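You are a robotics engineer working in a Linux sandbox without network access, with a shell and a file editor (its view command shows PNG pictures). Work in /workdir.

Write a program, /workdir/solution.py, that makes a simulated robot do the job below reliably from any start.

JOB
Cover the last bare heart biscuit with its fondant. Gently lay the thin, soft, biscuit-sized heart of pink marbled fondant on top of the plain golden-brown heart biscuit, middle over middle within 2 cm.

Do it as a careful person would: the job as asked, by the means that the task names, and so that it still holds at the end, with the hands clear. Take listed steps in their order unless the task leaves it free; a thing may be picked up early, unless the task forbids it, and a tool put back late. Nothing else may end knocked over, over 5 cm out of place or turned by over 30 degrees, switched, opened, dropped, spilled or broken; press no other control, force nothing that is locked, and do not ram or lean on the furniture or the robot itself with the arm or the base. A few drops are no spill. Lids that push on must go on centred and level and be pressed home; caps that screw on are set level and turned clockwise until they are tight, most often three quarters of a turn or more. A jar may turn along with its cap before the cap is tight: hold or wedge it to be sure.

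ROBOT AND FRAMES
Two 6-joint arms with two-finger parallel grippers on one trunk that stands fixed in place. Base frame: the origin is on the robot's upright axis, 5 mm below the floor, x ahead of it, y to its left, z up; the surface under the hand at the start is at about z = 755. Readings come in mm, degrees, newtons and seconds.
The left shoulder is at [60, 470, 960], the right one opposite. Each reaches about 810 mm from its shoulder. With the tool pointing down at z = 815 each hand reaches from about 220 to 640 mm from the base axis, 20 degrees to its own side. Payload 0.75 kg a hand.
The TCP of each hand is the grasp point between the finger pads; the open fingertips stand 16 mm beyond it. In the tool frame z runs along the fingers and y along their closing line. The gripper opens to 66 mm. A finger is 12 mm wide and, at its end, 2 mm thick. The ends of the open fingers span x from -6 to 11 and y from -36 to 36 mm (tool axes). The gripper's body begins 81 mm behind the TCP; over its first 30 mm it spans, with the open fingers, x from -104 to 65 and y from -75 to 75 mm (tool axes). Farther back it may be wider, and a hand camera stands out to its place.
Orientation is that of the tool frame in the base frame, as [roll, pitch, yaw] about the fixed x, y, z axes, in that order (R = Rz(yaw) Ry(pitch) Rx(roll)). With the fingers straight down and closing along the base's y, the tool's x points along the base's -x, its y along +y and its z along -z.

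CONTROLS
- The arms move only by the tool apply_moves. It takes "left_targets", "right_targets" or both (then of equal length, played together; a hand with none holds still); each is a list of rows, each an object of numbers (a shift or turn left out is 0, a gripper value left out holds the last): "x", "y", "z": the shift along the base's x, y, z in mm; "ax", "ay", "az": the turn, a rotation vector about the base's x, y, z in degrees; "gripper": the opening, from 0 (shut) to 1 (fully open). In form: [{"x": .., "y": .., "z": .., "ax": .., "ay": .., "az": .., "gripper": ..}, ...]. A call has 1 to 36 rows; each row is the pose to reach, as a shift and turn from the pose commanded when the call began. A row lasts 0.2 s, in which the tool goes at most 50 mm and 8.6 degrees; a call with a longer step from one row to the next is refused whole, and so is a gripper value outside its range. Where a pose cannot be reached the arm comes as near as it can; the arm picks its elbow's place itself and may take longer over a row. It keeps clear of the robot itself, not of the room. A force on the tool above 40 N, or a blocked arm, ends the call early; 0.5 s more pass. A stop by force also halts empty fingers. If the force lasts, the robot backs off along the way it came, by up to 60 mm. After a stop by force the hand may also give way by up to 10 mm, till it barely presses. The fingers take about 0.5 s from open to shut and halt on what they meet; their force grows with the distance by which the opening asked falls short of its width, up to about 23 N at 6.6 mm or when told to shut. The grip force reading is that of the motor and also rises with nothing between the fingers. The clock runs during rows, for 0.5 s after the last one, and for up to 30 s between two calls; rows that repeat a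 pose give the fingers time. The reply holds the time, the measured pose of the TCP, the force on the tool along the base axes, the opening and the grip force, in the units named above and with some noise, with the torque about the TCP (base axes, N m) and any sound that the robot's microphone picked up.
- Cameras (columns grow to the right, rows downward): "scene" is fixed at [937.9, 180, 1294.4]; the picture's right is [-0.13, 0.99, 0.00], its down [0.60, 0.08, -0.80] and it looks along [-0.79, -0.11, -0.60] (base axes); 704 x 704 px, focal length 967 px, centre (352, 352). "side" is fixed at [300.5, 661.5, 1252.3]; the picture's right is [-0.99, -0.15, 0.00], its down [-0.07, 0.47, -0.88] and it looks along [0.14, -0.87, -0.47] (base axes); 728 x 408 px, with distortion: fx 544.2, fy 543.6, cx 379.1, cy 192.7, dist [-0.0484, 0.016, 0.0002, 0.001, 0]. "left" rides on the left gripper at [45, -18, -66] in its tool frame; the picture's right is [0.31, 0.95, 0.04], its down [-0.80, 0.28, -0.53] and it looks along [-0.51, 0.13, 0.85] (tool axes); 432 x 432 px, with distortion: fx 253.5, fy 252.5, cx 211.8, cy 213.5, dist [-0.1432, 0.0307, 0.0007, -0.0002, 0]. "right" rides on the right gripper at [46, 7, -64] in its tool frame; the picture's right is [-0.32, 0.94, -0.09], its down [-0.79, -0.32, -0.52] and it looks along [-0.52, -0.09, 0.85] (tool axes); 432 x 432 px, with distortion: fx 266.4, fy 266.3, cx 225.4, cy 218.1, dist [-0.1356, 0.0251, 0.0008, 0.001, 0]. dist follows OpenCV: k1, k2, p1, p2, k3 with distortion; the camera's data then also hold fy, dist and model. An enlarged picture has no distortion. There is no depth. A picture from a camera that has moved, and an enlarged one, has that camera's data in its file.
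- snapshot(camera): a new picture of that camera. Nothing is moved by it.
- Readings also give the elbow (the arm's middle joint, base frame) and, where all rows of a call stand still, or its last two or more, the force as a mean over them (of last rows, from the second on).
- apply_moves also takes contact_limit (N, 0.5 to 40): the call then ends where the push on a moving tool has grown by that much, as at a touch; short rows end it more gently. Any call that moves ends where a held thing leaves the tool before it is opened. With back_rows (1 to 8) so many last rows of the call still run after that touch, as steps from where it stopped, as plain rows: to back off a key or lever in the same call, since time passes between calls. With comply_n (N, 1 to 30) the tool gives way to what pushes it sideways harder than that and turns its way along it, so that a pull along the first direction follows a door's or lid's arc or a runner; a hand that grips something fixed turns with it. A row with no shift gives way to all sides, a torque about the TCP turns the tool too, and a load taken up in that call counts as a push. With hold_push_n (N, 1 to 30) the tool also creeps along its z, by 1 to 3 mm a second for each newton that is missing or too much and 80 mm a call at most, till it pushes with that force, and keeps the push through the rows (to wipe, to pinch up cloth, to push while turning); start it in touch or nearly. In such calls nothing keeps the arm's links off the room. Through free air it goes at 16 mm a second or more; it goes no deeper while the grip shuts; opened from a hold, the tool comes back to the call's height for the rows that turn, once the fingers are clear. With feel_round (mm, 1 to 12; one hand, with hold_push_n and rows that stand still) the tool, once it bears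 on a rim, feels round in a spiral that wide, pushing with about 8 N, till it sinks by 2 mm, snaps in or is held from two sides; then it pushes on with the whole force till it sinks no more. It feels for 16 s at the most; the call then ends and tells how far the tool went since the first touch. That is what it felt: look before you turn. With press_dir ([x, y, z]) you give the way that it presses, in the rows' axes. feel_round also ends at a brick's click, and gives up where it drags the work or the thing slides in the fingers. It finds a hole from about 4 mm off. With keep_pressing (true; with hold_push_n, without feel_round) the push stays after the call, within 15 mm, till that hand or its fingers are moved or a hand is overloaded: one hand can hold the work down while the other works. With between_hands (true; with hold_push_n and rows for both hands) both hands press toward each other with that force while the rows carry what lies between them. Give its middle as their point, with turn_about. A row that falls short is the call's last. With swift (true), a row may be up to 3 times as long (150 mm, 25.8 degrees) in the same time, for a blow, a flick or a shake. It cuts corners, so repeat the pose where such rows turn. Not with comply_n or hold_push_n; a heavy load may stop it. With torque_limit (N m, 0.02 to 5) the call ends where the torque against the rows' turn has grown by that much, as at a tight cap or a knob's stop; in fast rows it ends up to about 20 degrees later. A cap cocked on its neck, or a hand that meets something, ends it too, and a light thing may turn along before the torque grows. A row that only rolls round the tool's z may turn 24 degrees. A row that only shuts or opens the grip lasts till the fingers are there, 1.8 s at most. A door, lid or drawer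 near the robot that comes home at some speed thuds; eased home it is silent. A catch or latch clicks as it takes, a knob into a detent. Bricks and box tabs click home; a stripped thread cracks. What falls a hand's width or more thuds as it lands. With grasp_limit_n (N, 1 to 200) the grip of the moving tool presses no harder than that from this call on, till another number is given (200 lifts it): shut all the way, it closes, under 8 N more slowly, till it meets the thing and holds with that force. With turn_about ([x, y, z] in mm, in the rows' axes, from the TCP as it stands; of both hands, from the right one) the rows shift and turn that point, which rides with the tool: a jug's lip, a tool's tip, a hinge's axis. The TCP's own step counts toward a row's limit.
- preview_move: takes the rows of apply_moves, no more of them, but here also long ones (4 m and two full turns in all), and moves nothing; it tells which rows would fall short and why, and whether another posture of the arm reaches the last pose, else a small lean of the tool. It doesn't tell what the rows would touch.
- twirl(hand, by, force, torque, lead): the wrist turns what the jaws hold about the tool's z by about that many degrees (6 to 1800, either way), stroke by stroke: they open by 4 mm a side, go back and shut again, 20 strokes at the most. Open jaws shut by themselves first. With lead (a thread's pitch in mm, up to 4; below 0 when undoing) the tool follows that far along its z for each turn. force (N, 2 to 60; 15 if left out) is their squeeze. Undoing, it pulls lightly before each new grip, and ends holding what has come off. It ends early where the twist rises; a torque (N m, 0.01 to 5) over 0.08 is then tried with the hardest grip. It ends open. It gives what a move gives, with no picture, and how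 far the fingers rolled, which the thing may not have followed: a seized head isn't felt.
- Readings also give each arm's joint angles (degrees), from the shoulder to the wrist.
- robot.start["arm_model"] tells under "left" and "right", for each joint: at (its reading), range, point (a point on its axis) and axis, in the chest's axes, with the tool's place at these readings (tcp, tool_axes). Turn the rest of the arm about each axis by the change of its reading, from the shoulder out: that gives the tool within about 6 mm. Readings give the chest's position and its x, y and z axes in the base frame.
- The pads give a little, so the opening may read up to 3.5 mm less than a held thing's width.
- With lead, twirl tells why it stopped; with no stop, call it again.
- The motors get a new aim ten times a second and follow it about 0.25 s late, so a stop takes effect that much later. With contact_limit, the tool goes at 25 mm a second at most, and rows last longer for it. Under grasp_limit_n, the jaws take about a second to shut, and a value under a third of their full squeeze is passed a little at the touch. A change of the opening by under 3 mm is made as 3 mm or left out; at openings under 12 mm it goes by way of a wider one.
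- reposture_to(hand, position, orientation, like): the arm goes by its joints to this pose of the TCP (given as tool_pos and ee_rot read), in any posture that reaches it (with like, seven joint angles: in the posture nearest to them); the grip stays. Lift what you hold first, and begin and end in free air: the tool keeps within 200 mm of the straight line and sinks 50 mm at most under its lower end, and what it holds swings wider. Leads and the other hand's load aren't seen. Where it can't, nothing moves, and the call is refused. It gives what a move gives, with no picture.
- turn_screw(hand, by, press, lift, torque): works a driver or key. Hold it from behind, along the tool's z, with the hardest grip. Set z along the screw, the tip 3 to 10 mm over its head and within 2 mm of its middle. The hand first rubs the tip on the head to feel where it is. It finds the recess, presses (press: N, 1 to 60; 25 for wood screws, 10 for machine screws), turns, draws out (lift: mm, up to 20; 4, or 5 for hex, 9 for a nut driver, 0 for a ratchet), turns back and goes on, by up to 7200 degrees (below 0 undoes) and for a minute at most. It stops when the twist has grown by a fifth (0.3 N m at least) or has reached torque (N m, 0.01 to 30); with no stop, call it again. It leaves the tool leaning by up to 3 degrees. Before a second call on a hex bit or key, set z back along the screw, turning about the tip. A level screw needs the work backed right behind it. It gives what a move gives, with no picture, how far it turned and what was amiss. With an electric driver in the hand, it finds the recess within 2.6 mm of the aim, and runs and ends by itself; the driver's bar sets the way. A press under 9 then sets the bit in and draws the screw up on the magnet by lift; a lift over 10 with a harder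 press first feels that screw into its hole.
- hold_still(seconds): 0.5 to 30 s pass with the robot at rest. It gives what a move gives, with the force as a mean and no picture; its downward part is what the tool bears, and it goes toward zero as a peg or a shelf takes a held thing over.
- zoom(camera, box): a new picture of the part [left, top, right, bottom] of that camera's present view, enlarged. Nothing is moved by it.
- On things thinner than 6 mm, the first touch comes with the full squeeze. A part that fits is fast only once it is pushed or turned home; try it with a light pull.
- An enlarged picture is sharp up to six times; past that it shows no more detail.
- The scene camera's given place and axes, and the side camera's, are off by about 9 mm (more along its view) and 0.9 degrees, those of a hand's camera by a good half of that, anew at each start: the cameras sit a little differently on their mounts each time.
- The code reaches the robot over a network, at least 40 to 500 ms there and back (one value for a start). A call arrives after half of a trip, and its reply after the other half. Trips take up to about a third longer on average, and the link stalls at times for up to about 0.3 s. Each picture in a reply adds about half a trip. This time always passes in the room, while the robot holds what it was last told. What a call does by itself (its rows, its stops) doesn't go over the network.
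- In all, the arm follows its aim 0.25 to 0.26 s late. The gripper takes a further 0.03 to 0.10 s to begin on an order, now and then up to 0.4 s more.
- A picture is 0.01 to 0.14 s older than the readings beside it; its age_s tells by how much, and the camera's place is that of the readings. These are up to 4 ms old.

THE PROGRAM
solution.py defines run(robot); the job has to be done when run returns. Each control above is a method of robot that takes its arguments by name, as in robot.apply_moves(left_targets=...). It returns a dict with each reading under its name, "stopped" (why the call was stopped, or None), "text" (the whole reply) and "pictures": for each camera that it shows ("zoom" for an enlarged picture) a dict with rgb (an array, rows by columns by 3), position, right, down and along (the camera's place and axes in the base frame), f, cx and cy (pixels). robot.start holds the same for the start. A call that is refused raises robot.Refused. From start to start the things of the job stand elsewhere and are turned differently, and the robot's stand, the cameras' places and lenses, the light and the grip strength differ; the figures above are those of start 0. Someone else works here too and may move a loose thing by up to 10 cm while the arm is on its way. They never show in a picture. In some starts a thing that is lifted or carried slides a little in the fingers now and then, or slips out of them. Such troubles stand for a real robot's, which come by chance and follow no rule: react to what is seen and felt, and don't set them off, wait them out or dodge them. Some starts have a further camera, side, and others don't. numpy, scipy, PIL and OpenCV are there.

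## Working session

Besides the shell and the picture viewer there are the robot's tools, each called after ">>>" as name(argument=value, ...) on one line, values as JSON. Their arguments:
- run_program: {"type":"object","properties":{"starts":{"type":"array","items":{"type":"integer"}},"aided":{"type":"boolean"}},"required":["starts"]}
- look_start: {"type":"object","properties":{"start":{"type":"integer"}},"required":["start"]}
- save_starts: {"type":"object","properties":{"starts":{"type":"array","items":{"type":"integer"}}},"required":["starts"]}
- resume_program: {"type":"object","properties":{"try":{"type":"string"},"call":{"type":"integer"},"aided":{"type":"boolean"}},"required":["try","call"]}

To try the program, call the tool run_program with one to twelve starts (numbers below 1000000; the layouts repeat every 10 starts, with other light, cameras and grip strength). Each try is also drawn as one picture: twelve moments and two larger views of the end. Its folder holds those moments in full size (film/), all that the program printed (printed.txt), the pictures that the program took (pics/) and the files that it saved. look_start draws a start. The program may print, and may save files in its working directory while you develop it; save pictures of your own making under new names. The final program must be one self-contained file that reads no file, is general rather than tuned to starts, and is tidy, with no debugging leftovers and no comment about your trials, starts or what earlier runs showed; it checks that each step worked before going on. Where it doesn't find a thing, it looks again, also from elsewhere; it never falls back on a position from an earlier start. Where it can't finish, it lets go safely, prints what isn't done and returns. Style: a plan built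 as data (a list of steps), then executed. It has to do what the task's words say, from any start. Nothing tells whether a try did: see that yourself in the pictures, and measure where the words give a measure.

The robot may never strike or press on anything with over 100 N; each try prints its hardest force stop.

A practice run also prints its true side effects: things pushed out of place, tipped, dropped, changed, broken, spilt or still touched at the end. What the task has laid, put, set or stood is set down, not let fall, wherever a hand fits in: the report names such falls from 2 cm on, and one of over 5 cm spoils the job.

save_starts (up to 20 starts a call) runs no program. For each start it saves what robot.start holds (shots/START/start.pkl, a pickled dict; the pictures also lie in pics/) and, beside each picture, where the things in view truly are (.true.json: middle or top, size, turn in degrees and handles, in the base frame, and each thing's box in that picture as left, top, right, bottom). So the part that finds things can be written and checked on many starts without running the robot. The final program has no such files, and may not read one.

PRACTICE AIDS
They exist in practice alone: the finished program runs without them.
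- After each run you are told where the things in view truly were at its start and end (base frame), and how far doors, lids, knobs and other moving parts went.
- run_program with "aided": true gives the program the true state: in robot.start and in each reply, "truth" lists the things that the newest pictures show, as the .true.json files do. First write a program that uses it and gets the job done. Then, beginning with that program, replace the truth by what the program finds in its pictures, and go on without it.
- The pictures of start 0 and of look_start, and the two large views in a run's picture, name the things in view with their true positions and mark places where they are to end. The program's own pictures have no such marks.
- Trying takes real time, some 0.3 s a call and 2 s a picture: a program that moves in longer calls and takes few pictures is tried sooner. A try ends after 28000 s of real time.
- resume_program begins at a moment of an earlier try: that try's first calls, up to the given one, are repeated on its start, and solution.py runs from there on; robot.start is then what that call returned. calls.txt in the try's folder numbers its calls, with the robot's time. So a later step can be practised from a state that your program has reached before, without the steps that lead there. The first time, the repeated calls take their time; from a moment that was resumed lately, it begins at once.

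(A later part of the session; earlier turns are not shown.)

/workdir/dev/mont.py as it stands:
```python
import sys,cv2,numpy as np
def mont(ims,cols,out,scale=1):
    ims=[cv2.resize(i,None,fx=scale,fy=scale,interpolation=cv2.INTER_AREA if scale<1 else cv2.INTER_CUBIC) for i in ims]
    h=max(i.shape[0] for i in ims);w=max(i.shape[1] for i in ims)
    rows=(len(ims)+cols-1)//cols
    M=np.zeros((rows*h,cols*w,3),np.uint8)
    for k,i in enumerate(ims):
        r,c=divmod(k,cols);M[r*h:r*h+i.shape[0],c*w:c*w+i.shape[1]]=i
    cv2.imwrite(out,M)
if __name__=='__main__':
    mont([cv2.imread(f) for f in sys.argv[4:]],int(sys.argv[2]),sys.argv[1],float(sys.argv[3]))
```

View /workdir/dev/m.png

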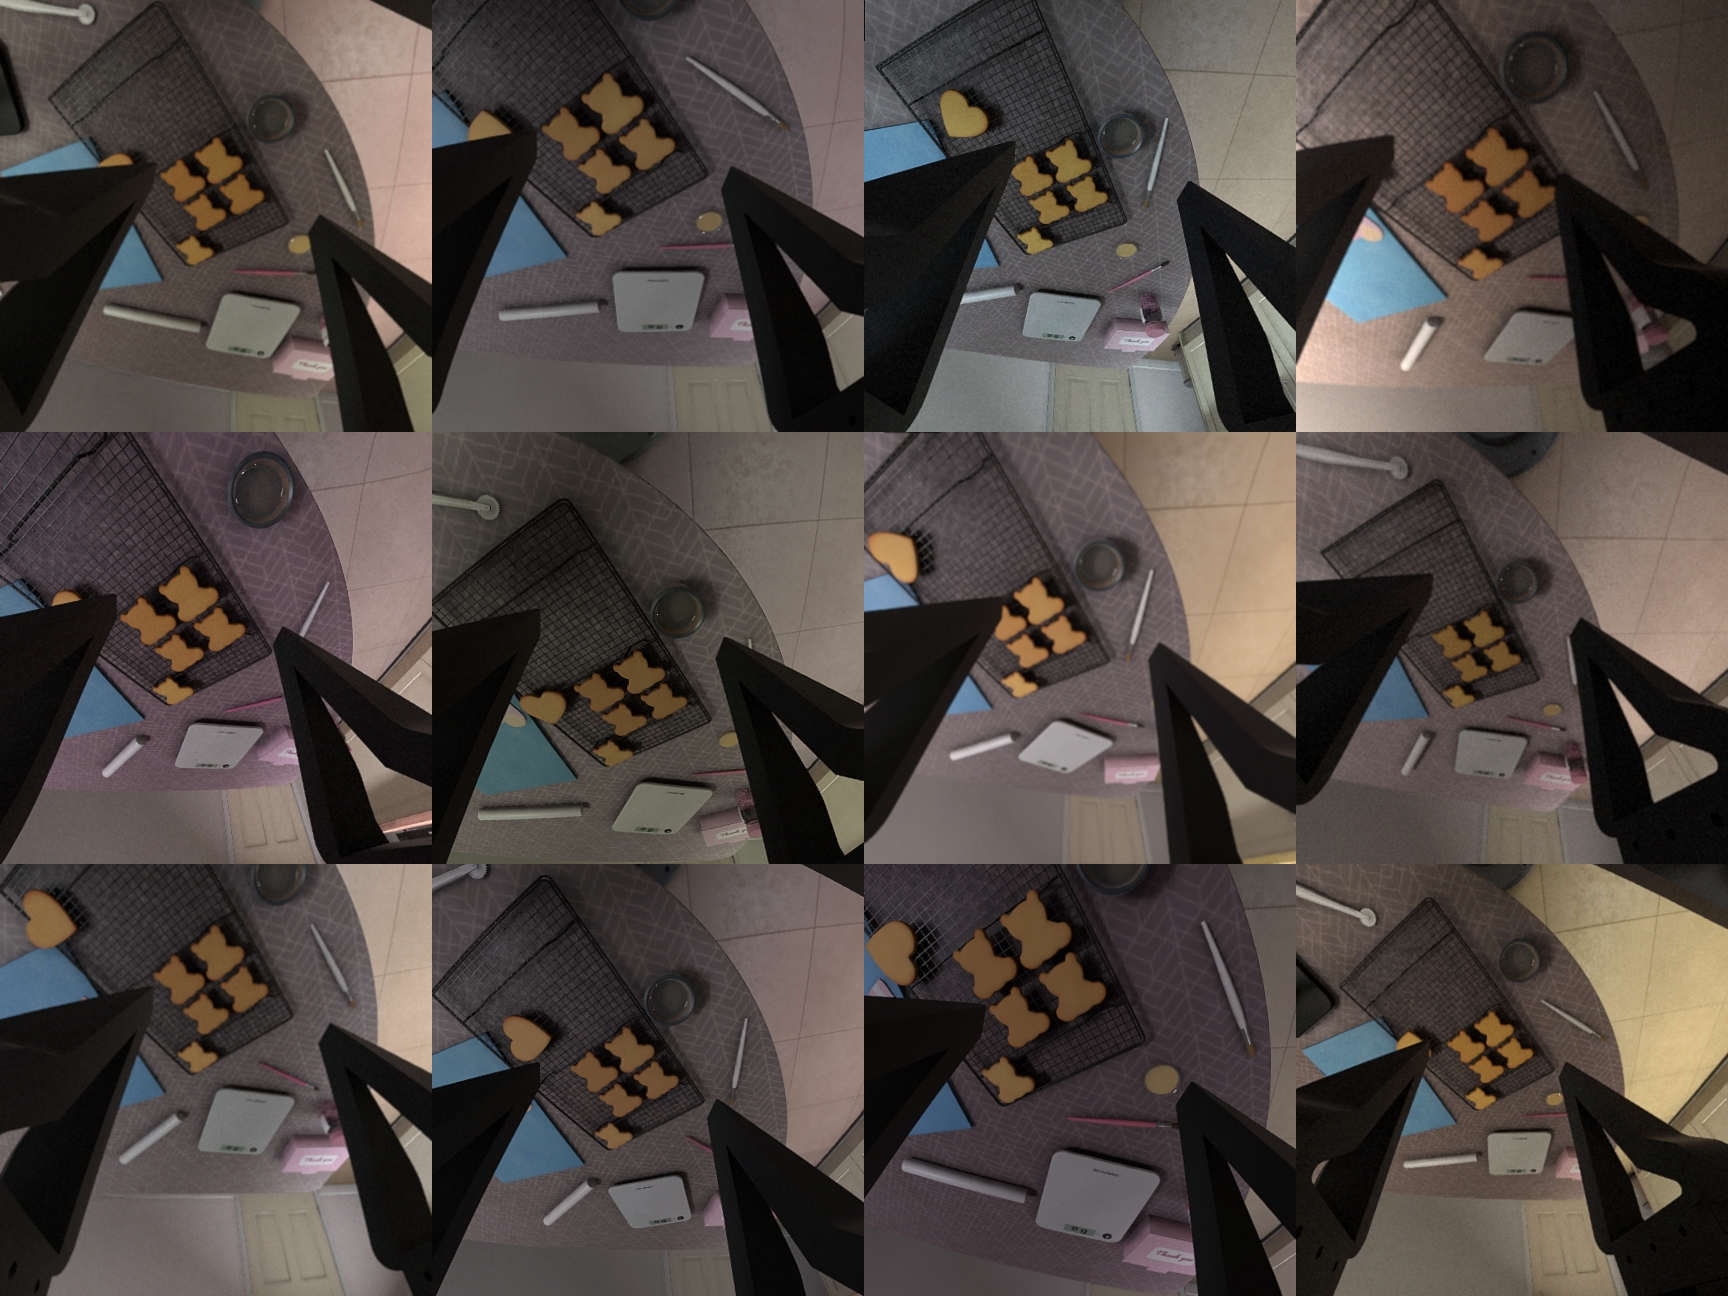

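View /workdir/dev/m2.png

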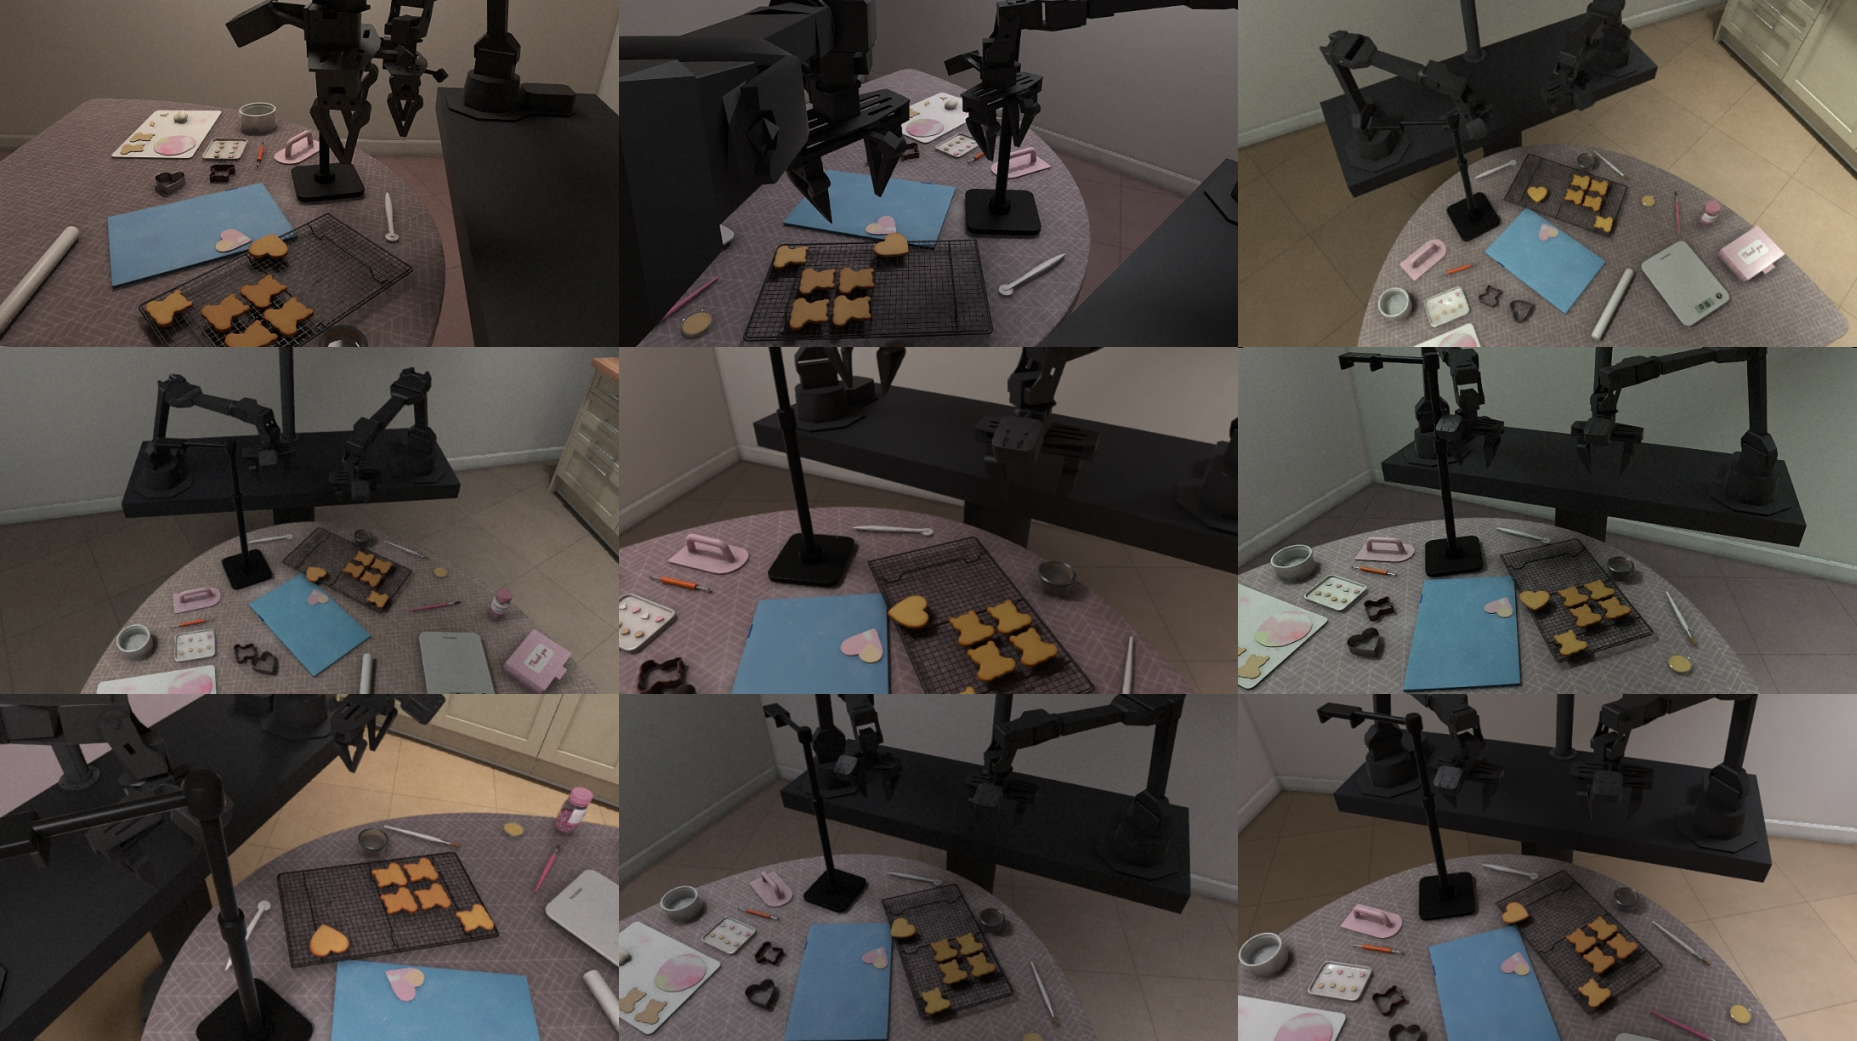

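```bash
cd /workdir; cat > dev/tab.py <<'E'
import json,pickle,glob,sys
import numpy as np
for i in sorted(int(p.split('/')[1]) for p in glob.glob('shots/*')):
    s=pickle.load(open(f'shots/{i}/start.pkl','rb'))
    T={}
    for f in glob.glob(f'shots/{i}/pics/*.true.json'):
        for t in json.load(open(f))['things']: T[t['name']]=t
    f=T['fondant heart'];b=T['plain heart biscuit'];bo=T.get('fondant board',{});p=T['phone stand'];r=T['cooling rack']
    I=lambda v:[int(x) for x in v]
    print(i,len(s['pictures']),'L',I(s['left_tool_pos']),'R',I(s['right_tool_pos']),'F',I(f['centre']),I(np.array(f['corners'][0])-f['centre']),'dL',int(np.linalg.norm(np.array(f['centre'][:2])-[60,470])),'B',I(b['centre']),I(b['size']),b['yaw'],'bo',bo.get('yaw'),bo.get('foot_top_z'),'stand',I(p['centre']))
E
python3 dev/tab.py
```

```text
0 4 L [350, 228, 1049] R [284, -59, 956] F [559, 58, 764] [-34, -6, -1] dL 647 B [483, 80, 776] [65, 62, 6] -9.0 bo 33.0 [755.0, 762.0] stand [426, -168, 977]
1 4 L [374, 186, 1009] R [400, -120, 950] F [574, 1, 749] [-34, -6, -1] dL 695 B [503, 31, 761] [65, 62, 6] -91.0 bo 34.0 [740.0, 747.0] stand [452, -207, 971]
2 4 L [348, 65, 1032] R [285, -210, 986] F [575, -98, 761] [-35, 0, -1] dL 766 B [440, -65, 773] [65, 62, 6] 49.0 bo None None stand [414, -280, 979]
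3 4 L [386, 158, 957] R [343, -85, 1020] F [590, 34, 758] [-34, -6, -1] dL 686 B [501, 38, 770] [65, 62, 6] -72.0 bo None None stand [448, -175, 970]
4 4 L [383, 165, 946] R [322, -144, 1041] F [581, 9, 756] [-34, -5, 0] dL 695 B [500, 38, 769] [65, 62, 6] 18.0 bo None None stand [458, -186, 957]
5 4 L [333, 119, 981] R [376, -177, 978] F [599, -34, 759] [-35, 0, 0] dL 737 B [566, 29, 772] [65, 62, 6] 96.0 bo None None stand [457, -215, 978]
6 4 L [373, 189, 997] R [306, -178, 1010] F [588, -14, 765] [-35, -2, -1] dL 716 B [448, -19, 777] [65, 62, 6] -146.0 bo None None stand [437, -210, 973]
7 4 L [324, 142, 1015] R [308, -172, 993] F [585, -33, 753] [-34, -1, 0] dL 727 B [491, -16, 766] [65, 62, 6] 53.0 bo None None stand [427, -245, 960]
8 4 L [365, 204, 1047] R [340, -96, 1000] F [556, 62, 754] [-34, -5, 0] dL 642 B [428, 24, 767] [65, 62, 6] 164.0 bo None None stand [401, -162, 972]
9 4 L [329, 130, 1013] R [320, -151, 986] F [560, -25, 757] [-34, -5, -1] dL 703 B [441, 10, 769] [65, 62, 6] -179.0 bo 31.0 [748.0, 755.0] stand [390, -259, 955]
10 4 L [435, 301, 993] R [283, -63, 1052] F [559, 58, 764] [-34, -6, -1] dL 647 B [483, 80, 776] [65, 62, 6] -9.0 bo None None stand [426, -168, 977]
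11 4 L [322, 148, 1042] R [320, -151, 1035] F [574, 1, 749] [-34, -6, -1] dL 695 B [503, 31, 761] [65, 62, 6] -91.0 bo None None stand [452, -207, 971]
12 4 L [279, 77, 1048] R [359, -212, 1017] F [575, -98, 761] [-35, 0, -1] dL 766 B [440, -65, 773] [65, 62, 6] 49.0 bo 24.0 [752.0, 759.0] stand [414, -280, 979]
13 4 L [324, 142, 1024] R [329, -126, 978] F [590, 34, 758] [-34, -6, -1] dL 686 B [501, 38, 770] [65, 62, 6] -72.0 bo 33.0 [749.0, 756.0] stand [448, -175, 970]
14 4 L [367, 199, 984] R [332, -122, 984] F [581, 9, 756] [-34, -5, 0] dL 695 B [500, 38, 769] [65, 62, 6] 18.0 bo 33.0 [748.0, 755.0] stand [458, -186, 957]
15 4 L [391, 147, 965] R [319, -154, 1019] F [599, -34, 759] [-35, 0, 0] dL 737 B [566, 29, 772] [65, 62, 6] 96.0 bo 23.0 [751.0, 758.0] stand [457, -215, 978]
16 4 L [393, 142, 965] R [303, -183, 975] F [588, -14, 765] [-35, -2, -1] dL 716 B [448, -19, 777] [65, 62, 6] -146.0 bo 27.0 [756.0, 763.0] stand [436, -210, 973]
17 4 L [374, 184, 951] R [374, -183, 1049] F [585, -33, 753] [-34, -1, 0] dL 727 B [491, -16, 766] [65, 62, 6] 53.0 bo None None stand [427, -245, 960]
18 4 L [320, 150, 1038] R [334, -109, 1002] F [556, 62, 754] [-34, -5, 0] dL 642 B [428, 24, 767] [65, 62, 6] 164.0 bo 33.0 [746.0, 753.0] stand [401, -162, 972]
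19 4 L [334, 119, 1034] R [325, -139, 1010] F [560, -25, 757] [-34, -5, -1] dL 703 B [441, 10, 769] [65, 62, 6] -179.0 bo None None stand [390, -259, 955]
```

```bash
cd /workdir; cat > dev/lib0.py <<'E'
import numpy as np, cv2, pickle
from scipy.spatial.transform import Rotation as Rot
def rot_of(r,h): return Rot.from_euler('xyz',r[h+'_ee_rot'],degrees=True).as_matrix()
def tool_rot(az,tilt,roll=0):
    """fingers lean outward along azimuth az by tilt"""
    R0=np.diag([-1.,1,-1])
    return Rot.from_euler('z',az,degrees=True).as_matrix()@Rot.from_euler('y',-tilt,degrees=True).as_matrix()@R0@Rot.from_euler('z',roll,degrees=True).as_matrix()
class Arm:
    def __init__(s,robot,h='left'):
        s.robot=robot;s.h=h;s.last=robot.start;s.n=0;s.log=[]
    @property
    def p(s): return np.array(s.last[s.h+'_tool_pos'])
    @property
    def R(s): return rot_of(s.last,s.h)
    def rows(s,rows,tag='',**k):
        r=s.robot.apply_moves(**{s.h+'_targets':rows},**k);s.last=r;s.show(tag);return r
    def show(s,tag):
        r=s.last;h=s.h
        print(tag,'t',r['clock'],'p',r[h+'_tool_pos'],r[h+'_ee_rot'],'F',r[h+'_force'],'w',r[h+'_width'],r[h+'_gripper_force'],'q',r[h+'_joint angles'],'STOP',r['stopped'],list(r.get('pictures',{})))
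    def go(s,p,R=None,g=None,v=30,w=6,hold=1,tag='go',**k):
        d=np.array(p)-s.p
        rv=np.zeros(3) if R is None else Rot.from_matrix(R@s.R.T).as_rotvec(degrees=True)
        return s.shift(d,rv,g,v,w,hold,tag,**k)
    def shift(s,d,rv=(0,0,0),g=None,v=30,w=6,hold=1,tag='shift',**k):
        d=np.array(d,float);rv=np.array(rv,float)
        n=int(min(36-hold,max(1,np.ceil(np.linalg.norm(d)/v),np.ceil(np.linalg.norm(rv)/w))))
        rows=[]
        for i in list(range(1,n+1))+[n]*hold:
            row=dict(zip(['x','y','z','ax','ay','az'],map(float,np.r_[d,rv]*i/n)))
            if g is not None: row['gripper']=g/66
            rows.append(row)
        return s.rows(rows,tag,**k)
def proj(c,P):
    d=np.asarray(P,float)-c['position']
    x=d@c['right']/(d@c['along']);y=d@c['down']/(d@c['along'])
    k=c.get('dist')
    if k is not None:
        r2=x*x+y*y;f=1+k[0]*r2+k[1]*r2*r2
        x,y=x*f+2*k[2]*x*y+k[3]*(r2+2*x*x),y*f+k[2]*(r2+2*y*y)+2*k[3]*x*y
    return np.stack([c['cx']+c['f']*x,c['cy']+c.get('fy',c['f'])*y],-1)
def zoom_at(robot,cam,P,half=70,cams=None):
    c=(cams or robot.start['pictures'])[cam]
    u,v=proj(c,P);h=half*c['f']/np.linalg.norm(np.array(P)-c['position'])
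    H,W=c['rgb'].shape[:2]
    u=np.clip(u,h,W-h);v=np.clip(v,h,H-h)
    return robot.zoom(camera=cam,box=[int(u-h),int(v-h),int(u+h),int(v+h)])
def truth(r,name):
    t=r.get('truth')
    if isinstance(t,dict): t=t.get('things',[])
    for x in t or []:
        if x['name']==name: return x
E
cat > dev/e1.py <<'E'
def run(robot):
    a=Arm(robot)
    print(type(robot.start['truth']), [t['name'] for t in robot.start['truth']])
    F=np.array(truth(robot.start,'fondant heart')['centre']);B=np.array(truth(robot.start,'plain heart biscuit')['centre'])
    def look(P,tag):
        r=zoom_at(robot,'scene',P,60); print(tag,truth(r,'fondant heart'))
        r=robot.snapshot(camera='left'); return r
    r=zoom_at(robot,'scene',F,45); print(r['text']); print({k:v for k,v in r['pictures']['zoom'].items() if k!='rgb'},r['pictures']['zoom']['rgb'].shape, list(r))
    az=np.degrees(np.arctan2(F[1]-470,F[0]-60))
    R=tool_rot(az,25)
    r=a.go(F+[0,0,80]-R[:,2]*30,R,g=30); print(r['text'], list(r))
    a.go(F+[0,0,20]-R[:,2]*16,R)
    a.go(F+[0,0,20]-R[:,2]*16,R)
    look(F,'above')
    r=a.shift([0,0,-30],v=2,contact_limit=3); print(r['text'])
    look(F,'touch')
    r=a.rows([{}]*4,hold_push_n=3);print(r['text'])
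    r=a.rows([{'gripper':0}]*8,hold_push_n=3,grasp_limit_n=4);print(r['text'])
    look(F,'pinch')
    a.shift([0,0,50],v=5)
    look(F+[0,0,30],'lift')
E
cat dev/lib0.py dev/e1.py > solution.py
```

```text
(no output)
```

>>> run_program(starts=[0], aided=true)

```text
start 0: the program ran to its end; ended at 16 s after 16 calls; force stops 0; side effects: none; picture: runs/002_start0/film.png
truly, at the start (base frame, mm): fondant heart middle [559.0, 58.0, 764.0]; plain heart biscuit middle [483.0, 80.0, 776.0], turned -9.0 degrees; stitching wheel middle [293.0, -69.0, 760.0], turned -85.0 degrees; toothed wheel middle [286.0, 2.0, 759.0], turned to -0.0 degrees (shut 0.0, open 360.0); phone stand middle [426.0, -168.0, 977.0], turned 19.0 degrees; teddy bear biscuit middle [422.0, 223.0, 776.0], turned 96.0 degrees; water pot middle [342.0, 269.0, 772.0], turned 98.0 degrees; teddy bear biscuit middle [461.0, 272.0, 776.0], turned 96.0 degrees; cooling rack middle [445.0, 164.0, 764.0], turned 49.0 degrees; teddy bear biscuit middle [468.0, 182.0, 776.0], turned 96.0 degrees; teddy bear biscuit middle [510.0, 229.0, 776.0], turned 96.0 degrees; water brush middle [408.0, 429.0, 760.0], turned 52.0 degrees; teddy bear biscuit middle [591.0, 233.0, 776.0], turned 96.0 degrees; lustre dust pot middle [526.0, 408.0, 761.0], turned 152.0 degrees; fondant smoother middle [513.0, -306.0, 779.0], turned 62.0 degrees; fondant board middle [633.0, 24.0, 759.0], turned 33.0 degrees
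truly, at the end (base frame, mm): fondant heart middle [556.0, 61.0, 764.0]; plain heart biscuit middle [483.0, 80.0, 776.0], turned -9.0 degrees; fondant board middle [633.0, 24.0, 759.0], turned 33.0 degrees; teddy bear biscuit middle [468.0, 182.0, 776.0], turned 96.0 degrees; cooling rack middle [445.0, 164.0, 764.0], turned 49.0 degrees; teddy bear biscuit middle [510.0, 229.0, 776.0], turned 96.0 degrees; teddy bear biscuit middle [591.0, 233.0, 776.0], turned 96.0 degrees; stitching wheel middle [293.0, -69.0, 760.0], turned -85.0 degrees; toothed wheel middle [286.0, 2.0, 759.0], turned to -0.0 degrees (shut 0.0, open 360.0); teddy bear biscuit middle [422.0, 223.0, 776.0], turned 96.0 degrees; phone stand middle [426.0, -168.0, 977.0], turned 19.0 degrees; teddy bear biscuit middle [461.0, 272.0, 776.0], turned 96.0 degrees; teddy bear cutter middle [660.0, -172.0, 763.0], turned 61.0 degrees; heart cutter middle [753.0, -119.0, 765.0], turned 144.0 degrees; water pot middle [342.0, 269.0, 772.0], turned 98.0 degrees; rolling pin middle [834.0, 193.0, 768.0], turned -83.0 degrees
truly, parts that move: toothed wheel turns from 0 (shut) to 360 (open) degrees: -0 at the start, -0 to -0 on the way, -0 at the end
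 'corners': [[525.0, 52.0, 763.0], [570.0, 28.0, 764.0], [581.0, 76.0, 764.0], [564.0, 90.0, 764.0]], 'top_z': 765.0}
 t 9.1 p [556.7, 58.8, 795.9] [179.8, 25.4, 140.1] F [-18.0, 15.0, 3.8] w 30.0 0.0 q [39.6, 54.8, 0.0, 56.4, -0.1, 43.6, -0.2] STOP None []
clock: 9.1
left_tool_pos: [556.7, 58.8, 795.9]
left_ee_rot: [179.8, 25.4, 140.1]
left_force: [-18.0, 15.0, 3.8]
left_mean force: [-15.43, 11.93, 1.12]
left_moment: [0.01, -0.15, -0.01]
left_width: 30.0
left_gripper_force: 0.0
left_joint angles: [39.6, 54.8, 0.0, 56.4, -0.1, 43.6, -0.2]
left_elbow: [275.0, 291.9, 1084.0]
right_tool_pos: [284.5, -59.5, 956.3]
right_ee_rot: [-179.9, 0.1, -179.9]
right_force: [2.5, 3.4, 1.4]
right_mean force: [2.57, 4.09, 1.59]
right_moment: [-0.1, 0.17, -0.02]
right_width: 66.1
right_gripper_force: 0.0
right_joint angles: [61.4, 23.3, 0.0, 77.4, -0.1, 79.3, 61.2]
right_elbow: [143.1, -318.0, 1212.0]
left joints allow a turn about the tool's z of: [170.0, -170.0]
chest position: [0.1, -0.0, 960.1]
chest axes: [[1.0, 0.0, 0.0], [0.0, 1.0, 0.0], [0.0, 0.0, 1.0]]
 t 12.9 p [564.4, 53.3, 778.1] [179.8, 25.7, 140.4] F [-18.2, 15.7, 5.5] w 0.0 4.4 q [39.6, 58.7, 0.0, 52.2, -0.3, 43.4, 0.2] STOP None []
clock: 12.9
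left_tool_pos: [564.4, 53.3, 778.1]
left_ee_rot: [179.8, 25.7, 140.4]
left_force: [-18.2, 15.7, 5.5]
left_mean force: [-16.94, 13.85, 4.56]
left_moment: [-0.04, 0.08, 0.04]
left_width: 0.0
left_gripper_force: 4.4
left_joint angles: [39.6, 58.7, 0.0, 52.2, -0.3, 43.4, 0.2]
left_elbow: [281.1, 287.1, 1065.1]
right_tool_pos: [284.5, -59.5, 956.3]
right_ee_rot: [-179.9, 0.1, -179.9]
right_force: [3.0, 2.8, 1.2]
right_mean force: [2.59, 4.19, 1.49]
right_moment: [-0.13, 0.21, 0.0]
right_width: 66.1
right_gripper_force: 0.0
right_joint angles: [61.4, 23.3, 0.0, 77.4, -0.1, 79.3, 61.2]
right_elbow: [143.1, -318.0, 1212.0]
left joints allow a turn about the tool's z of: [170.0, -170.0]
chest position: [0.1, -0.0, 960.1]
chest axes: [[1.0, 0.0, 0.0], [0.0, 1.0, 0.0], [0.0, 0.0, 1.0]]
pinch {'name': 'fondant heart', 'centre': [560.0, 58.0, 764.0], 'corners': [[526.0, 52.0, 763.0], [570.0, 27.0, 764.0], [581.0, 76.0, 764.0], [564.0, 90.0, 764.0]], 'top_z': 765.0}
shift t 16.0 p [560.5, 56.3, 798.6] [179.8, 23.4, 140.4] F [0.7, -0.3, -8.7] w 0.0 4.5 q [39.6, 57.2, 0.0, 50.4, -0.3, 49.1, 0.3] STOP None []
lift {'name': 'fondant heart', 'centre': [556.0, 61.0, 764.0], 'corners': [[521.0, 57.0, 763.0], [564.0, 30.0, 764.0], [579.0, 77.0, 764.0], [563.0, 92.0, 764.0]], 'top_z': 765.0}
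```

```bash
cd /workdir; ls runs/002_start0 runs/002_start0/*/; cat runs/002_start0/calls.txt | cut -c1-200; grep -v -E '^(left_|right_|chest|clock|left joints)' runs/002_start0/printed.txt | cut -c1-600
```

```text
runs/002_start0:
calls.txt
film
film.png
pics
printed.txt
solution.py

runs/002_start0/film/:
00_0s.png
01_0s.png
02_6s.png
03_6s.png
04_6s.png
05_6s.png
06_13s.png
07_13s.png
08_13s.png
09_13s.png
10_16s.png
11_16s.png

runs/002_start0/pics/:
000_left.json
000_left.png
000_right.json
000_right.png
000_scene.json
000_scene.png
000_side.json
000_side.png
001_zoom.json
001_zoom.png
006_zoom.json
006_zoom.png
007_left.json
007_left.png
009_zoom.json
009_zoom.png
010_left.json
010_left.png
014_zoom.json
014_zoom.png
015_left.json
015_left.png
017_zoom.json
017_zoom.png
018_left.json
018_left.png
1 0.1 s zoom
2 3.2 s apply_moves
3 4.6 s apply_moves
4 5.6 s apply_moves
5 5.7 s zoom
6 5.9 s snapshot
7 7.3 s apply_moves
8 7.4 s zoom
9 7.6 s snapshot
10 9.1 s apply_moves
11 12.9 s apply_moves
12 13.0 s zoom
13 13.2 s snapshot
14 16.0 s apply_moves
15 16.1 s zoom
16 16.3 s snapshot
<class 'list'> ['fondant heart', 'plain heart biscuit', 'stitching wheel', 'toothed wheel', 'phone stand', 'teddy bear biscuit', 'water pot', 'teddy bear biscuit', 'cooling rack', 'teddy bear biscuit', 'teddy bear biscuit', 'water brush', 'teddy bear biscuit', 'lustre dust pot', 'fondant smoother', 'fondant board']
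5.37 times; it has an f, cx and cy of its own
{'position': array([ 937.9,  180. , 1294.4]), 'right': array([-0.1326,  0.9912,  0.    ]), 'down': array([ 0.5976,  0.08  , -0.7978]), 'along': array([-0.7907, -0.1058, -0.6029]), 'f': 5197.3, 'cx': 935.1, 'cy': -1182.3, 'age_s': 0.054} (704, 704, 3) ['stopped', 'text', '5.37 times; it has an f, cx and cy of its own', 'truth', 'pictures']
go t 3.2 p [544.5, 69.6, 867.1] [-179.3, 24.1, 140.4] F [-17.2, 12.6, 0.6] w 30.0 0.1 q [39.3, 45.9, 0.0, 58.9, 1.0, 51.1, -0.9] STOP None []
go t 4.6 p [555.9, 64.2, 798.8] [180.0, 25.1, 140.6] F [-15.8, 13.2, 3.7] w 30.0 0.0 q [39.3, 53.7, 0.0, 57.8, 0.0, 43.4, -0.2] STOP None []
go t 5.6 p [554.8, 62.3, 798.8] [179.9, 25.2, 140.4] F [-14.0, 11.5, 3.3] w 30.0 0.1 q [39.5, 53.7, 0.0, 57.9, -0.1, 43.3, 0.0] STOP None []
above {'name': 'fondant heart', 'centre': [559.0, 58.0, 764.0], 'corners': [[525.0, 52.0, 763.0], [570.0, 28.0, 764.0], [581.0, 76.0, 764.0], [564.0, 90.0, 764.0]], 'top_z': 765.0}
shift t 7.3 p [552.9, 62.0, 792.6] [179.8, 24.7, 140.1] F [-6.1, 4.1, -1.3] w 30.0 0.0 q [39.6, 54.3, 0.0, 57.8, -0.1, 43.3, -0.2] STOP stopped in row 4 (left hand): the force on the tool changed by as much as was asked; the commanded pose now lies on the row's line, as far along as the tool got []
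stopped in row 4 (left hand): the force on the tool changed by as much as was asked; the commanded pose now lies on the row's line, as far along as the tool got
touch {'name': 'fondant heart', 'centre': [559.0, 58.0, 764.0], 'corners': [[525.0, 52.0, 763.0], [570.0, 28.0, 764.0], [581.0, 76.0, 764.0], [564.0, 90.0, 764.0]], 'top_z': 765.0}
 t 9.1 p [556.7, 58.8, 795.9] [179.8, 25.4, 140.1] F [-18.0, 15.0, 3.8] w 30.0 0.0 q [39.6, 54.8, 0.0, 56.4, -0.1, 43.6, -0.2] STOP None []
 t 12.9 p [564.4, 53.3, 778.1] [179.8, 25.7, 140.4] F [-18.2, 15.7, 5.5] w 0.0 4.4 q [39.6, 58.7, 0.0, 52.2, -0.3, 43.4, 0.2] STOP None []
pinch {'name': 'fondant heart', 'centre': [560.0, 58.0, 764.0], 'corners': [[526.0, 52.0, 763.0], [570.0, 27.0, 764.0], [581.0, 76.0, 764.0], [564.0, 90.0, 764.0]], 'top_z': 765.0}
shift t 16.0 p [560.5, 56.3, 798.6] [179.8, 23.4, 140.4] F [0.7, -0.3, -8.7] w 0.0 4.5 q [39.6, 57.2, 0.0, 50.4, -0.3, 49.1, 0.3] STOP None []
lift {'name': 'fondant heart', 'centre': [556.0, 61.0, 764.0], 'corners': [[521.0, 57.0, 763.0], [564.0, 30.0, 764.0], [579.0, 77.0, 764.0], [563.0, 92.0, 764.0]], 'top_z': 765.0}
```

View /workdir/runs/002_start0/film.png

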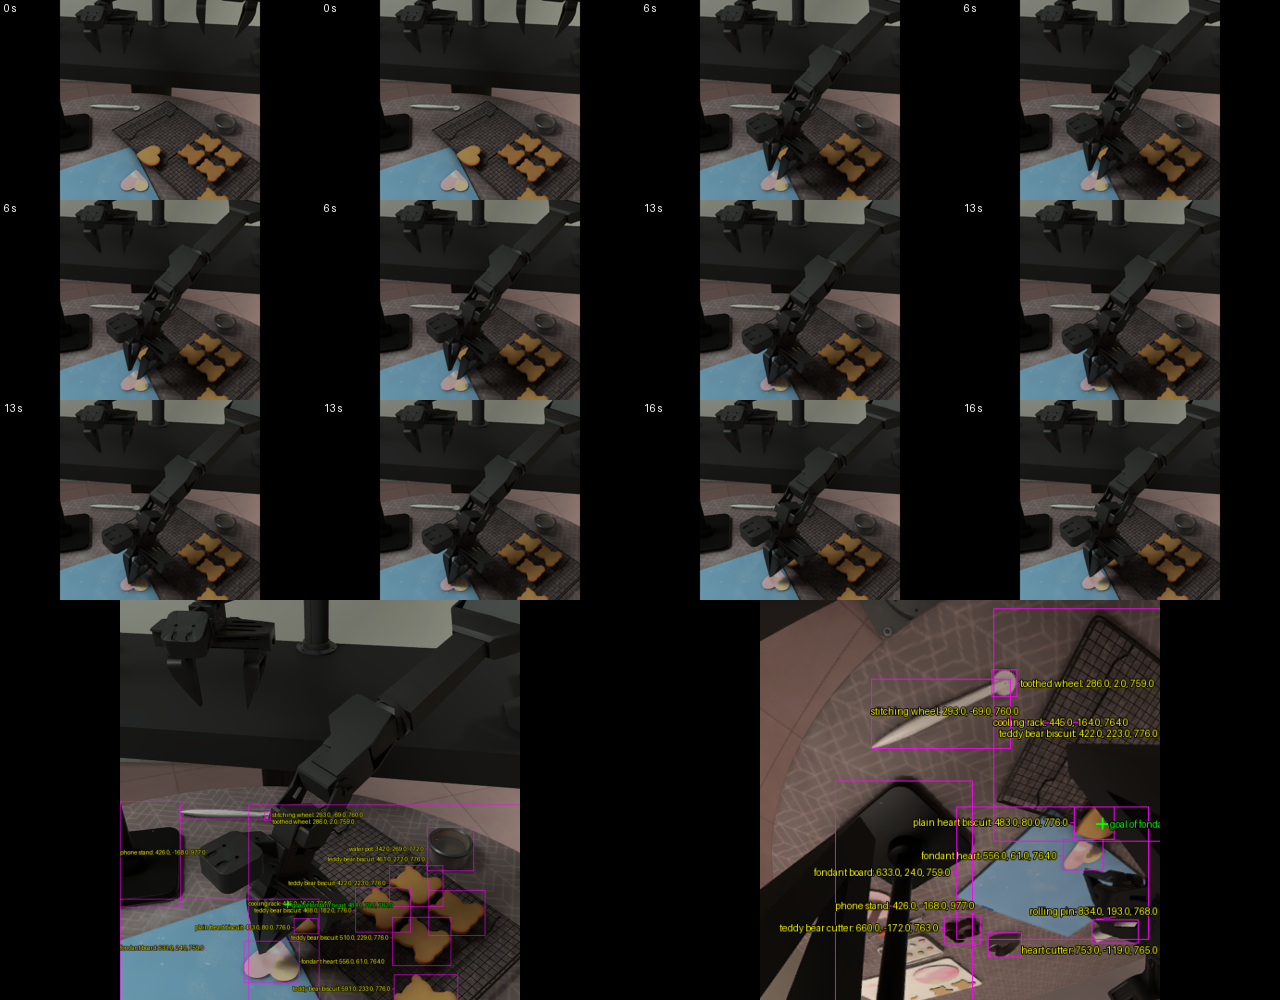

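```bash
cd /workdir; P=runs/002_start0/pics; python3 - <<'E'
import sys;sys.path.insert(0,'dev')
from mont import *
import glob
fs=sorted(glob.glob('runs/002_start0/pics/*.png'))[4:]
mont([cv2.resize(cv2.imread(f),(480,480)) for f in fs],3,'dev/m.png')
E
```

```text
(no output)
```

View /workdir/dev/m.png

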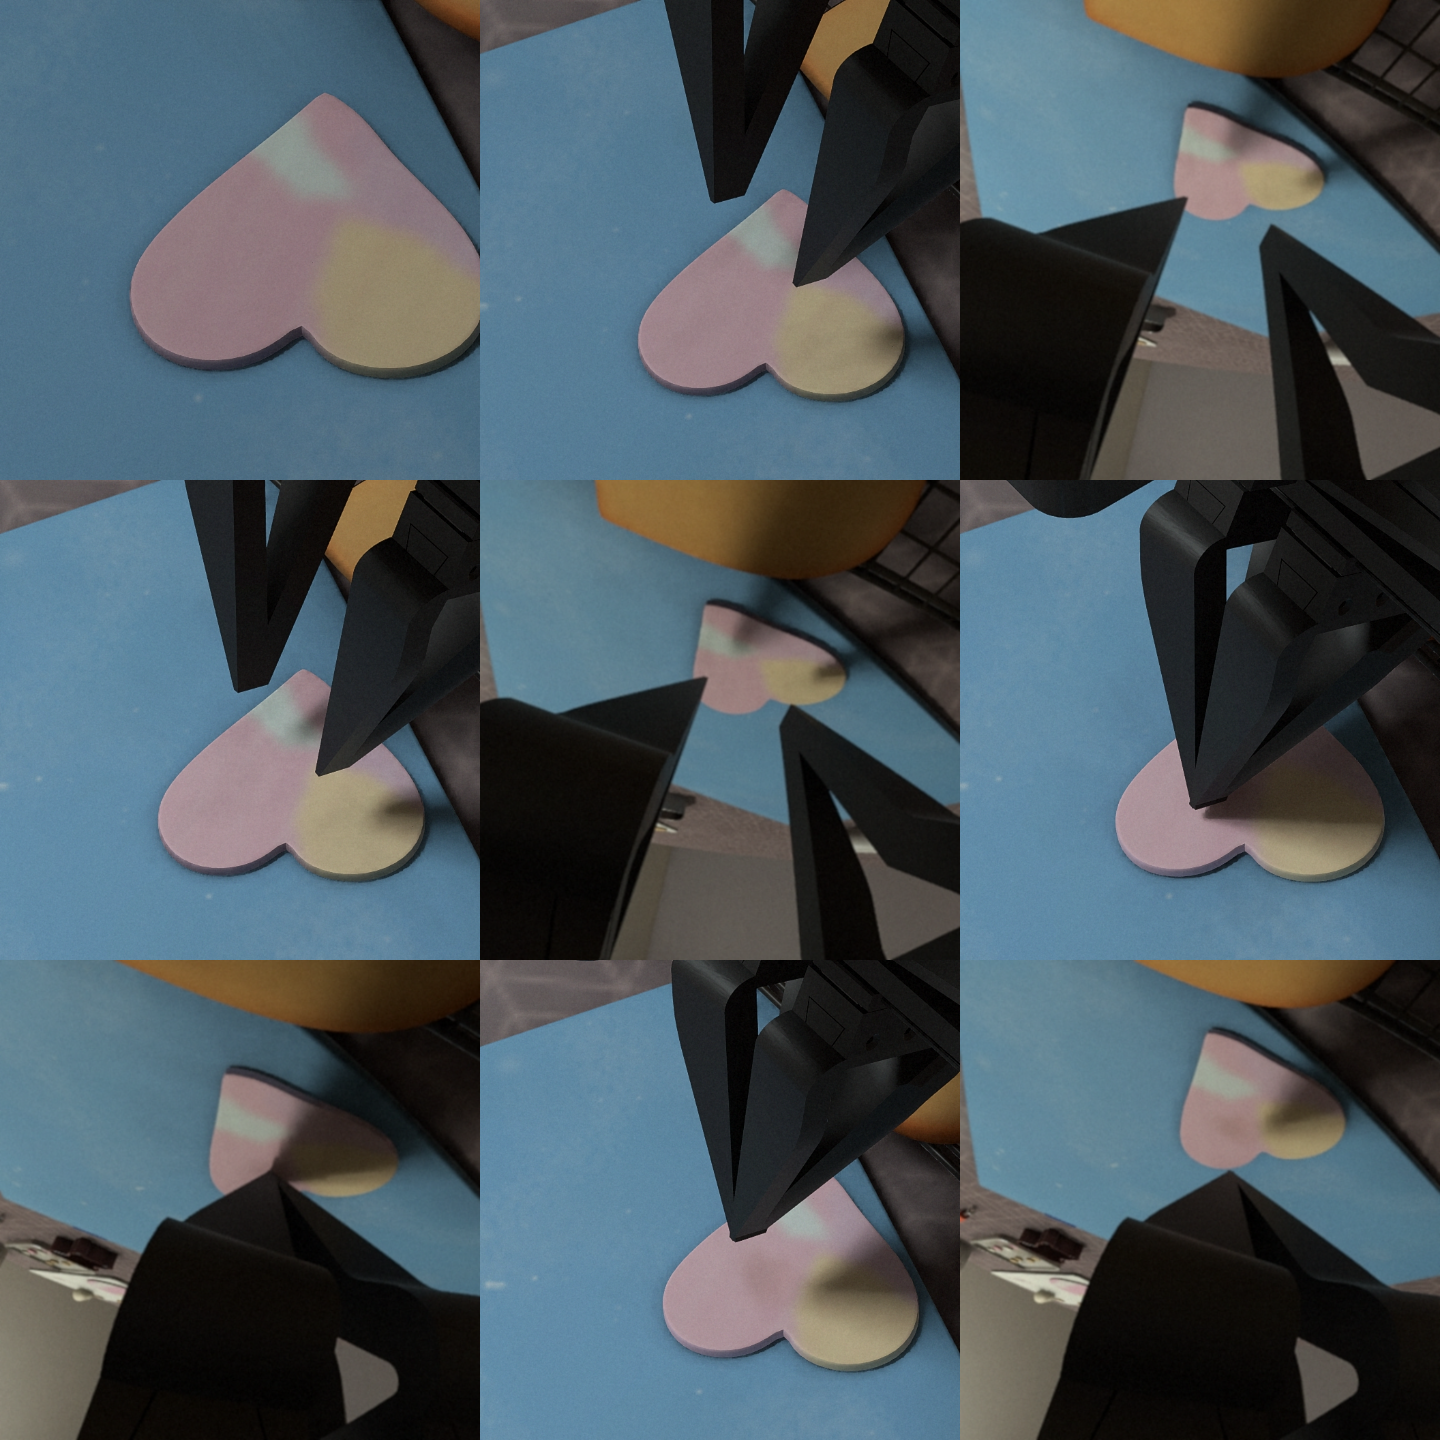

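```bash
cd /workdir; cat > dev/e2.py <<'E'
def run(robot):
    a=Arm(robot)
    F=np.array(truth(robot.start,'fondant heart')['centre']);B=np.array(truth(robot.start,'plain heart biscuit')['centre'])
    P=F+[20,-60,0]
    az=np.degrees(np.arctan2(P[1]-470,P[0]-60))
    R=tool_rot(az,40)
    T=P+[0,0,80]; print('target',T)
    a.go(T,R,g=30)
    for i in range(3): a.shift([0,0,0],hold=3,tag='still')
    for i in range(8): a.shift([0,0,-2],hold=0,tag='dn2')
    for i in range(2): a.shift([0,0,0],hold=3,tag='still')
    for i in range(8): a.shift([0,0,2],hold=0,tag='up2')
    for i in range(2): a.shift([0,0,0],hold=3,tag='still')
    u=np.array([np.cos(np.radians(az)),np.sin(np.radians(az)),0]);w=np.array([-u[1],u[0],0])
    for i in range(5): a.shift(-2*u,hold=0,tag='in2')
    for i in range(5): a.shift(2*u,hold=0,tag='out2')
    for i in range(5): a.shift(2*w,hold=0,tag='l2')
    for i in range(5): a.shift(-2*w,hold=0,tag='r2')
    a.shift([0,0,-45],v=10)
    for i in range(22): a.shift([0,0,-2],hold=0,tag='dn2')
    zoom_at(robot,'scene',P,60);robot.snapshot(camera='left')
    for i in range(2): a.shift([0,0,0],hold=3,tag='still')
    for i in range(20): a.shift([0,0,2],hold=0,tag='up2')
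E
cat dev/lib0.py dev/e2.py > solution.py
```

```text
(no output)
```

>>> run_program(starts=[0], aided=true)

```text
start 0: the program ran to its end; ended at 82 s after 91 calls; force stops 0; side effects: board is still touched; picture: runs/003_start0/film.png
truly, at the start (base frame, mm): fondant heart middle [559.0, 58.0, 764.0]; plain heart biscuit middle [483.0, 80.0, 776.0], turned -9.0 degrees; stitching wheel middle [293.0, -69.0, 760.0], turned -85.0 degrees; toothed wheel middle [286.0, 2.0, 759.0], turned to -0.0 degrees (shut 0.0, open 360.0); phone stand middle [426.0, -168.0, 977.0], turned 19.0 degrees; teddy bear biscuit middle [422.0, 223.0, 776.0], turned 96.0 degrees; water pot middle [342.0, 269.0, 772.0], turned 98.0 degrees; teddy bear biscuit middle [461.0, 272.0, 776.0], turned 96.0 degrees; cooling rack middle [445.0, 164.0, 764.0], turned 49.0 degrees; teddy bear biscuit middle [468.0, 182.0, 776.0], turned 96.0 degrees; teddy bear biscuit middle [510.0, 229.0, 776.0], turned 96.0 degrees; water brush middle [408.0, 429.0, 760.0], turned 52.0 degrees; teddy bear biscuit middle [591.0, 233.0, 776.0], turned 96.0 degrees; lustre dust pot middle [526.0, 408.0, 761.0], turned 152.0 degrees; fondant smoother middle [513.0, -306.0, 779.0], turned 62.0 degrees; fondant board middle [633.0, 24.0, 759.0], turned 33.0 degrees
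truly, at the end (base frame, mm): fondant heart middle [561.0, 57.0, 764.0]; plain heart biscuit middle [483.0, 80.0, 776.0], turned -9.0 degrees; fondant board middle [635.0, 22.0, 759.0], turned 33.0 degrees; teddy bear cutter middle [660.0, -172.0, 763.0], turned 61.0 degrees; stitching wheel middle [293.0, -69.0, 760.0], turned -85.0 degrees; toothed wheel middle [286.0, 2.0, 759.0], turned to -0.0 degrees (shut 0.0, open 360.0); cooling rack middle [445.0, 164.0, 764.0], turned 49.0 degrees; teddy bear biscuit middle [468.0, 182.0, 776.0], turned 96.0 degrees; heart cutter middle [753.0, -119.0, 765.0], turned 144.0 degrees; phone stand middle [426.0, -168.0, 977.0], turned 19.0 degrees; teddy bear biscuit middle [591.0, 233.0, 776.0], turned 96.0 degrees; teddy bear biscuit middle [510.0, 229.0, 776.0], turned 96.0 degrees; teddy bear biscuit middle [422.0, 223.0, 776.0], turned 96.0 degrees; small fondant heart middle [667.0, -256.0, 761.0]; ball tool middle [601.0, -277.0, 760.0], turned 100.0 degrees; fondant button middle [701.0, -254.0, 760.0]
truly, parts that move: toothed wheel turns from 0 (shut) to 360 (open) degrees: -0 at the start, -0 to -0 on the way, -0 at the end
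.0 q [41.9, 63.6, 0.0, 49.5, 2.1, 25.2, -2.5] STOP None []
up2 t 68.8 p [581.7, -3.1, 773.6] [-179.7, 41.8, 137.2] F [8.6, -7.0, 7.7] w 30.0 0.0 q [41.9, 63.6, 0.0, 49.5, 2.1, 25.2, -2.5] STOP None []
up2 t 69.6 p [581.6, -3.1, 773.6] [-179.7, 41.8, 137.2] F [10.9, -9.5, 6.0] w 30.0 0.1 q [41.9, 63.6, 0.0, 49.5, 2.1, 25.2, -2.5] STOP None []
up2 t 70.4 p [581.6, -3.0, 773.6] [-179.7, 41.8, 137.2] F [15.9, -14.5, 2.1] w 30.0 0.0 q [42.0, 63.6, 0.0, 49.5, 2.1, 25.2, -2.5] STOP None []
up2 t 71.2 p [581.2, -2.8, 773.6] [-179.8, 41.6, 137.1] F [10.3, -9.0, 2.7] w 30.0 0.1 q [42.0, 63.6, 0.0, 49.5, 2.0, 25.5, -2.6] STOP None []
up2 t 72.0 p [580.8, -2.4, 773.6] [-179.8, 41.5, 137.0] F [17.1, -15.0, 1.6] w 30.0 0.1 q [42.0, 63.5, 0.0, 49.6, 2.0, 25.5, -2.7] STOP None []
up2 t 72.8 p [580.5, -2.0, 773.5] [-179.8, 41.3, 137.0] F [18.2, -14.0, 0.3] w 30.0 0.0 q [42.0, 63.4, 0.0, 49.6, 2.0, 25.8, -2.7] STOP None []
up2 t 73.7 p [580.1, -1.6, 773.5] [-179.8, 41.0, 137.0] F [16.2, -13.4, 0.8] w 30.0 0.1 q [42.0, 63.3, 0.0, 49.7, 2.0, 26.0, -2.6] STOP None []
up2 t 74.5 p [579.8, -1.2, 773.8] [-179.8, 40.9, 137.0] F [16.6, -15.8, -0.6] w 30.0 0.1 q [42.0, 63.3, 0.0, 49.7, 2.0, 26.3, -2.6] STOP None []
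up2 t 75.2 p [579.3, -0.8, 773.8] [-179.8, 40.6, 137.0] F [16.8, -13.8, -0.6] w 30.0 0.1 q [42.0, 63.2, 0.0, 49.7, 2.0, 26.6, -2.6] STOP None []
up2 t 76.1 p [578.6, 0.0, 773.7] [-179.8, 40.4, 137.0] F [17.4, -14.5, -2.3] w 30.0 0.0 q [42.0, 63.0, 0.0, 50.0, 1.9, 26.6, -2.6] STOP None []
up2 t 76.9 p [577.4, 0.5, 773.9] [-179.8, 40.2, 137.0] F [17.7, -15.0, -2.4] w 30.0 0.0 q [42.0, 62.7, 0.0, 50.4, 1.9, 26.7, -2.6] STOP None []
up2 t 77.7 p [576.9, 0.9, 773.9] [-179.7, 39.9, 137.1] F [9.1, -7.1, -2.9] w 30.0 0.7 q [42.0, 62.7, 0.0, 50.4, 1.9, 27.1, -2.5] STOP None []
up2 t 78.5 p [576.7, 1.4, 773.7] [-179.7, 39.7, 137.1] F [10.8, -9.0, -3.6] w 30.0 0.6 q [42.0, 62.6, 0.0, 50.4, 1.9, 27.3, -2.5] STOP None []
up2 t 79.3 p [576.4, 1.6, 773.8] [-179.7, 39.6, 137.1] F [18.6, -16.7, -4.7] w 30.0 0.1 q [42.0, 62.6, 0.0, 50.5, 1.9, 27.4, -2.5] STOP None []
up2 t 80.1 p [575.7, 2.1, 773.9] [-179.7, 39.3, 137.1] F [4.8, -5.0, -3.6] w 30.0 0.2 q [42.0, 62.5, 0.0, 50.4, 1.9, 27.8, -2.5] STOP None []
up2 t 80.9 p [575.4, 2.3, 773.9] [-179.7, 39.2, 137.1] F [19.3, -15.8, -5.3] w 30.0 0.1 q [42.0, 62.5, 0.0, 50.5, 1.9, 27.9, -2.5] STOP None []
up2 t 81.8 p [574.9, 2.7, 773.8] [-179.6, 38.9, 137.3] F [14.8, -12.3, -5.8] w 30.0 0.4 q [42.0, 62.4, 0.0, 50.5, 1.9, 28.2, -2.4] STOP None []
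```

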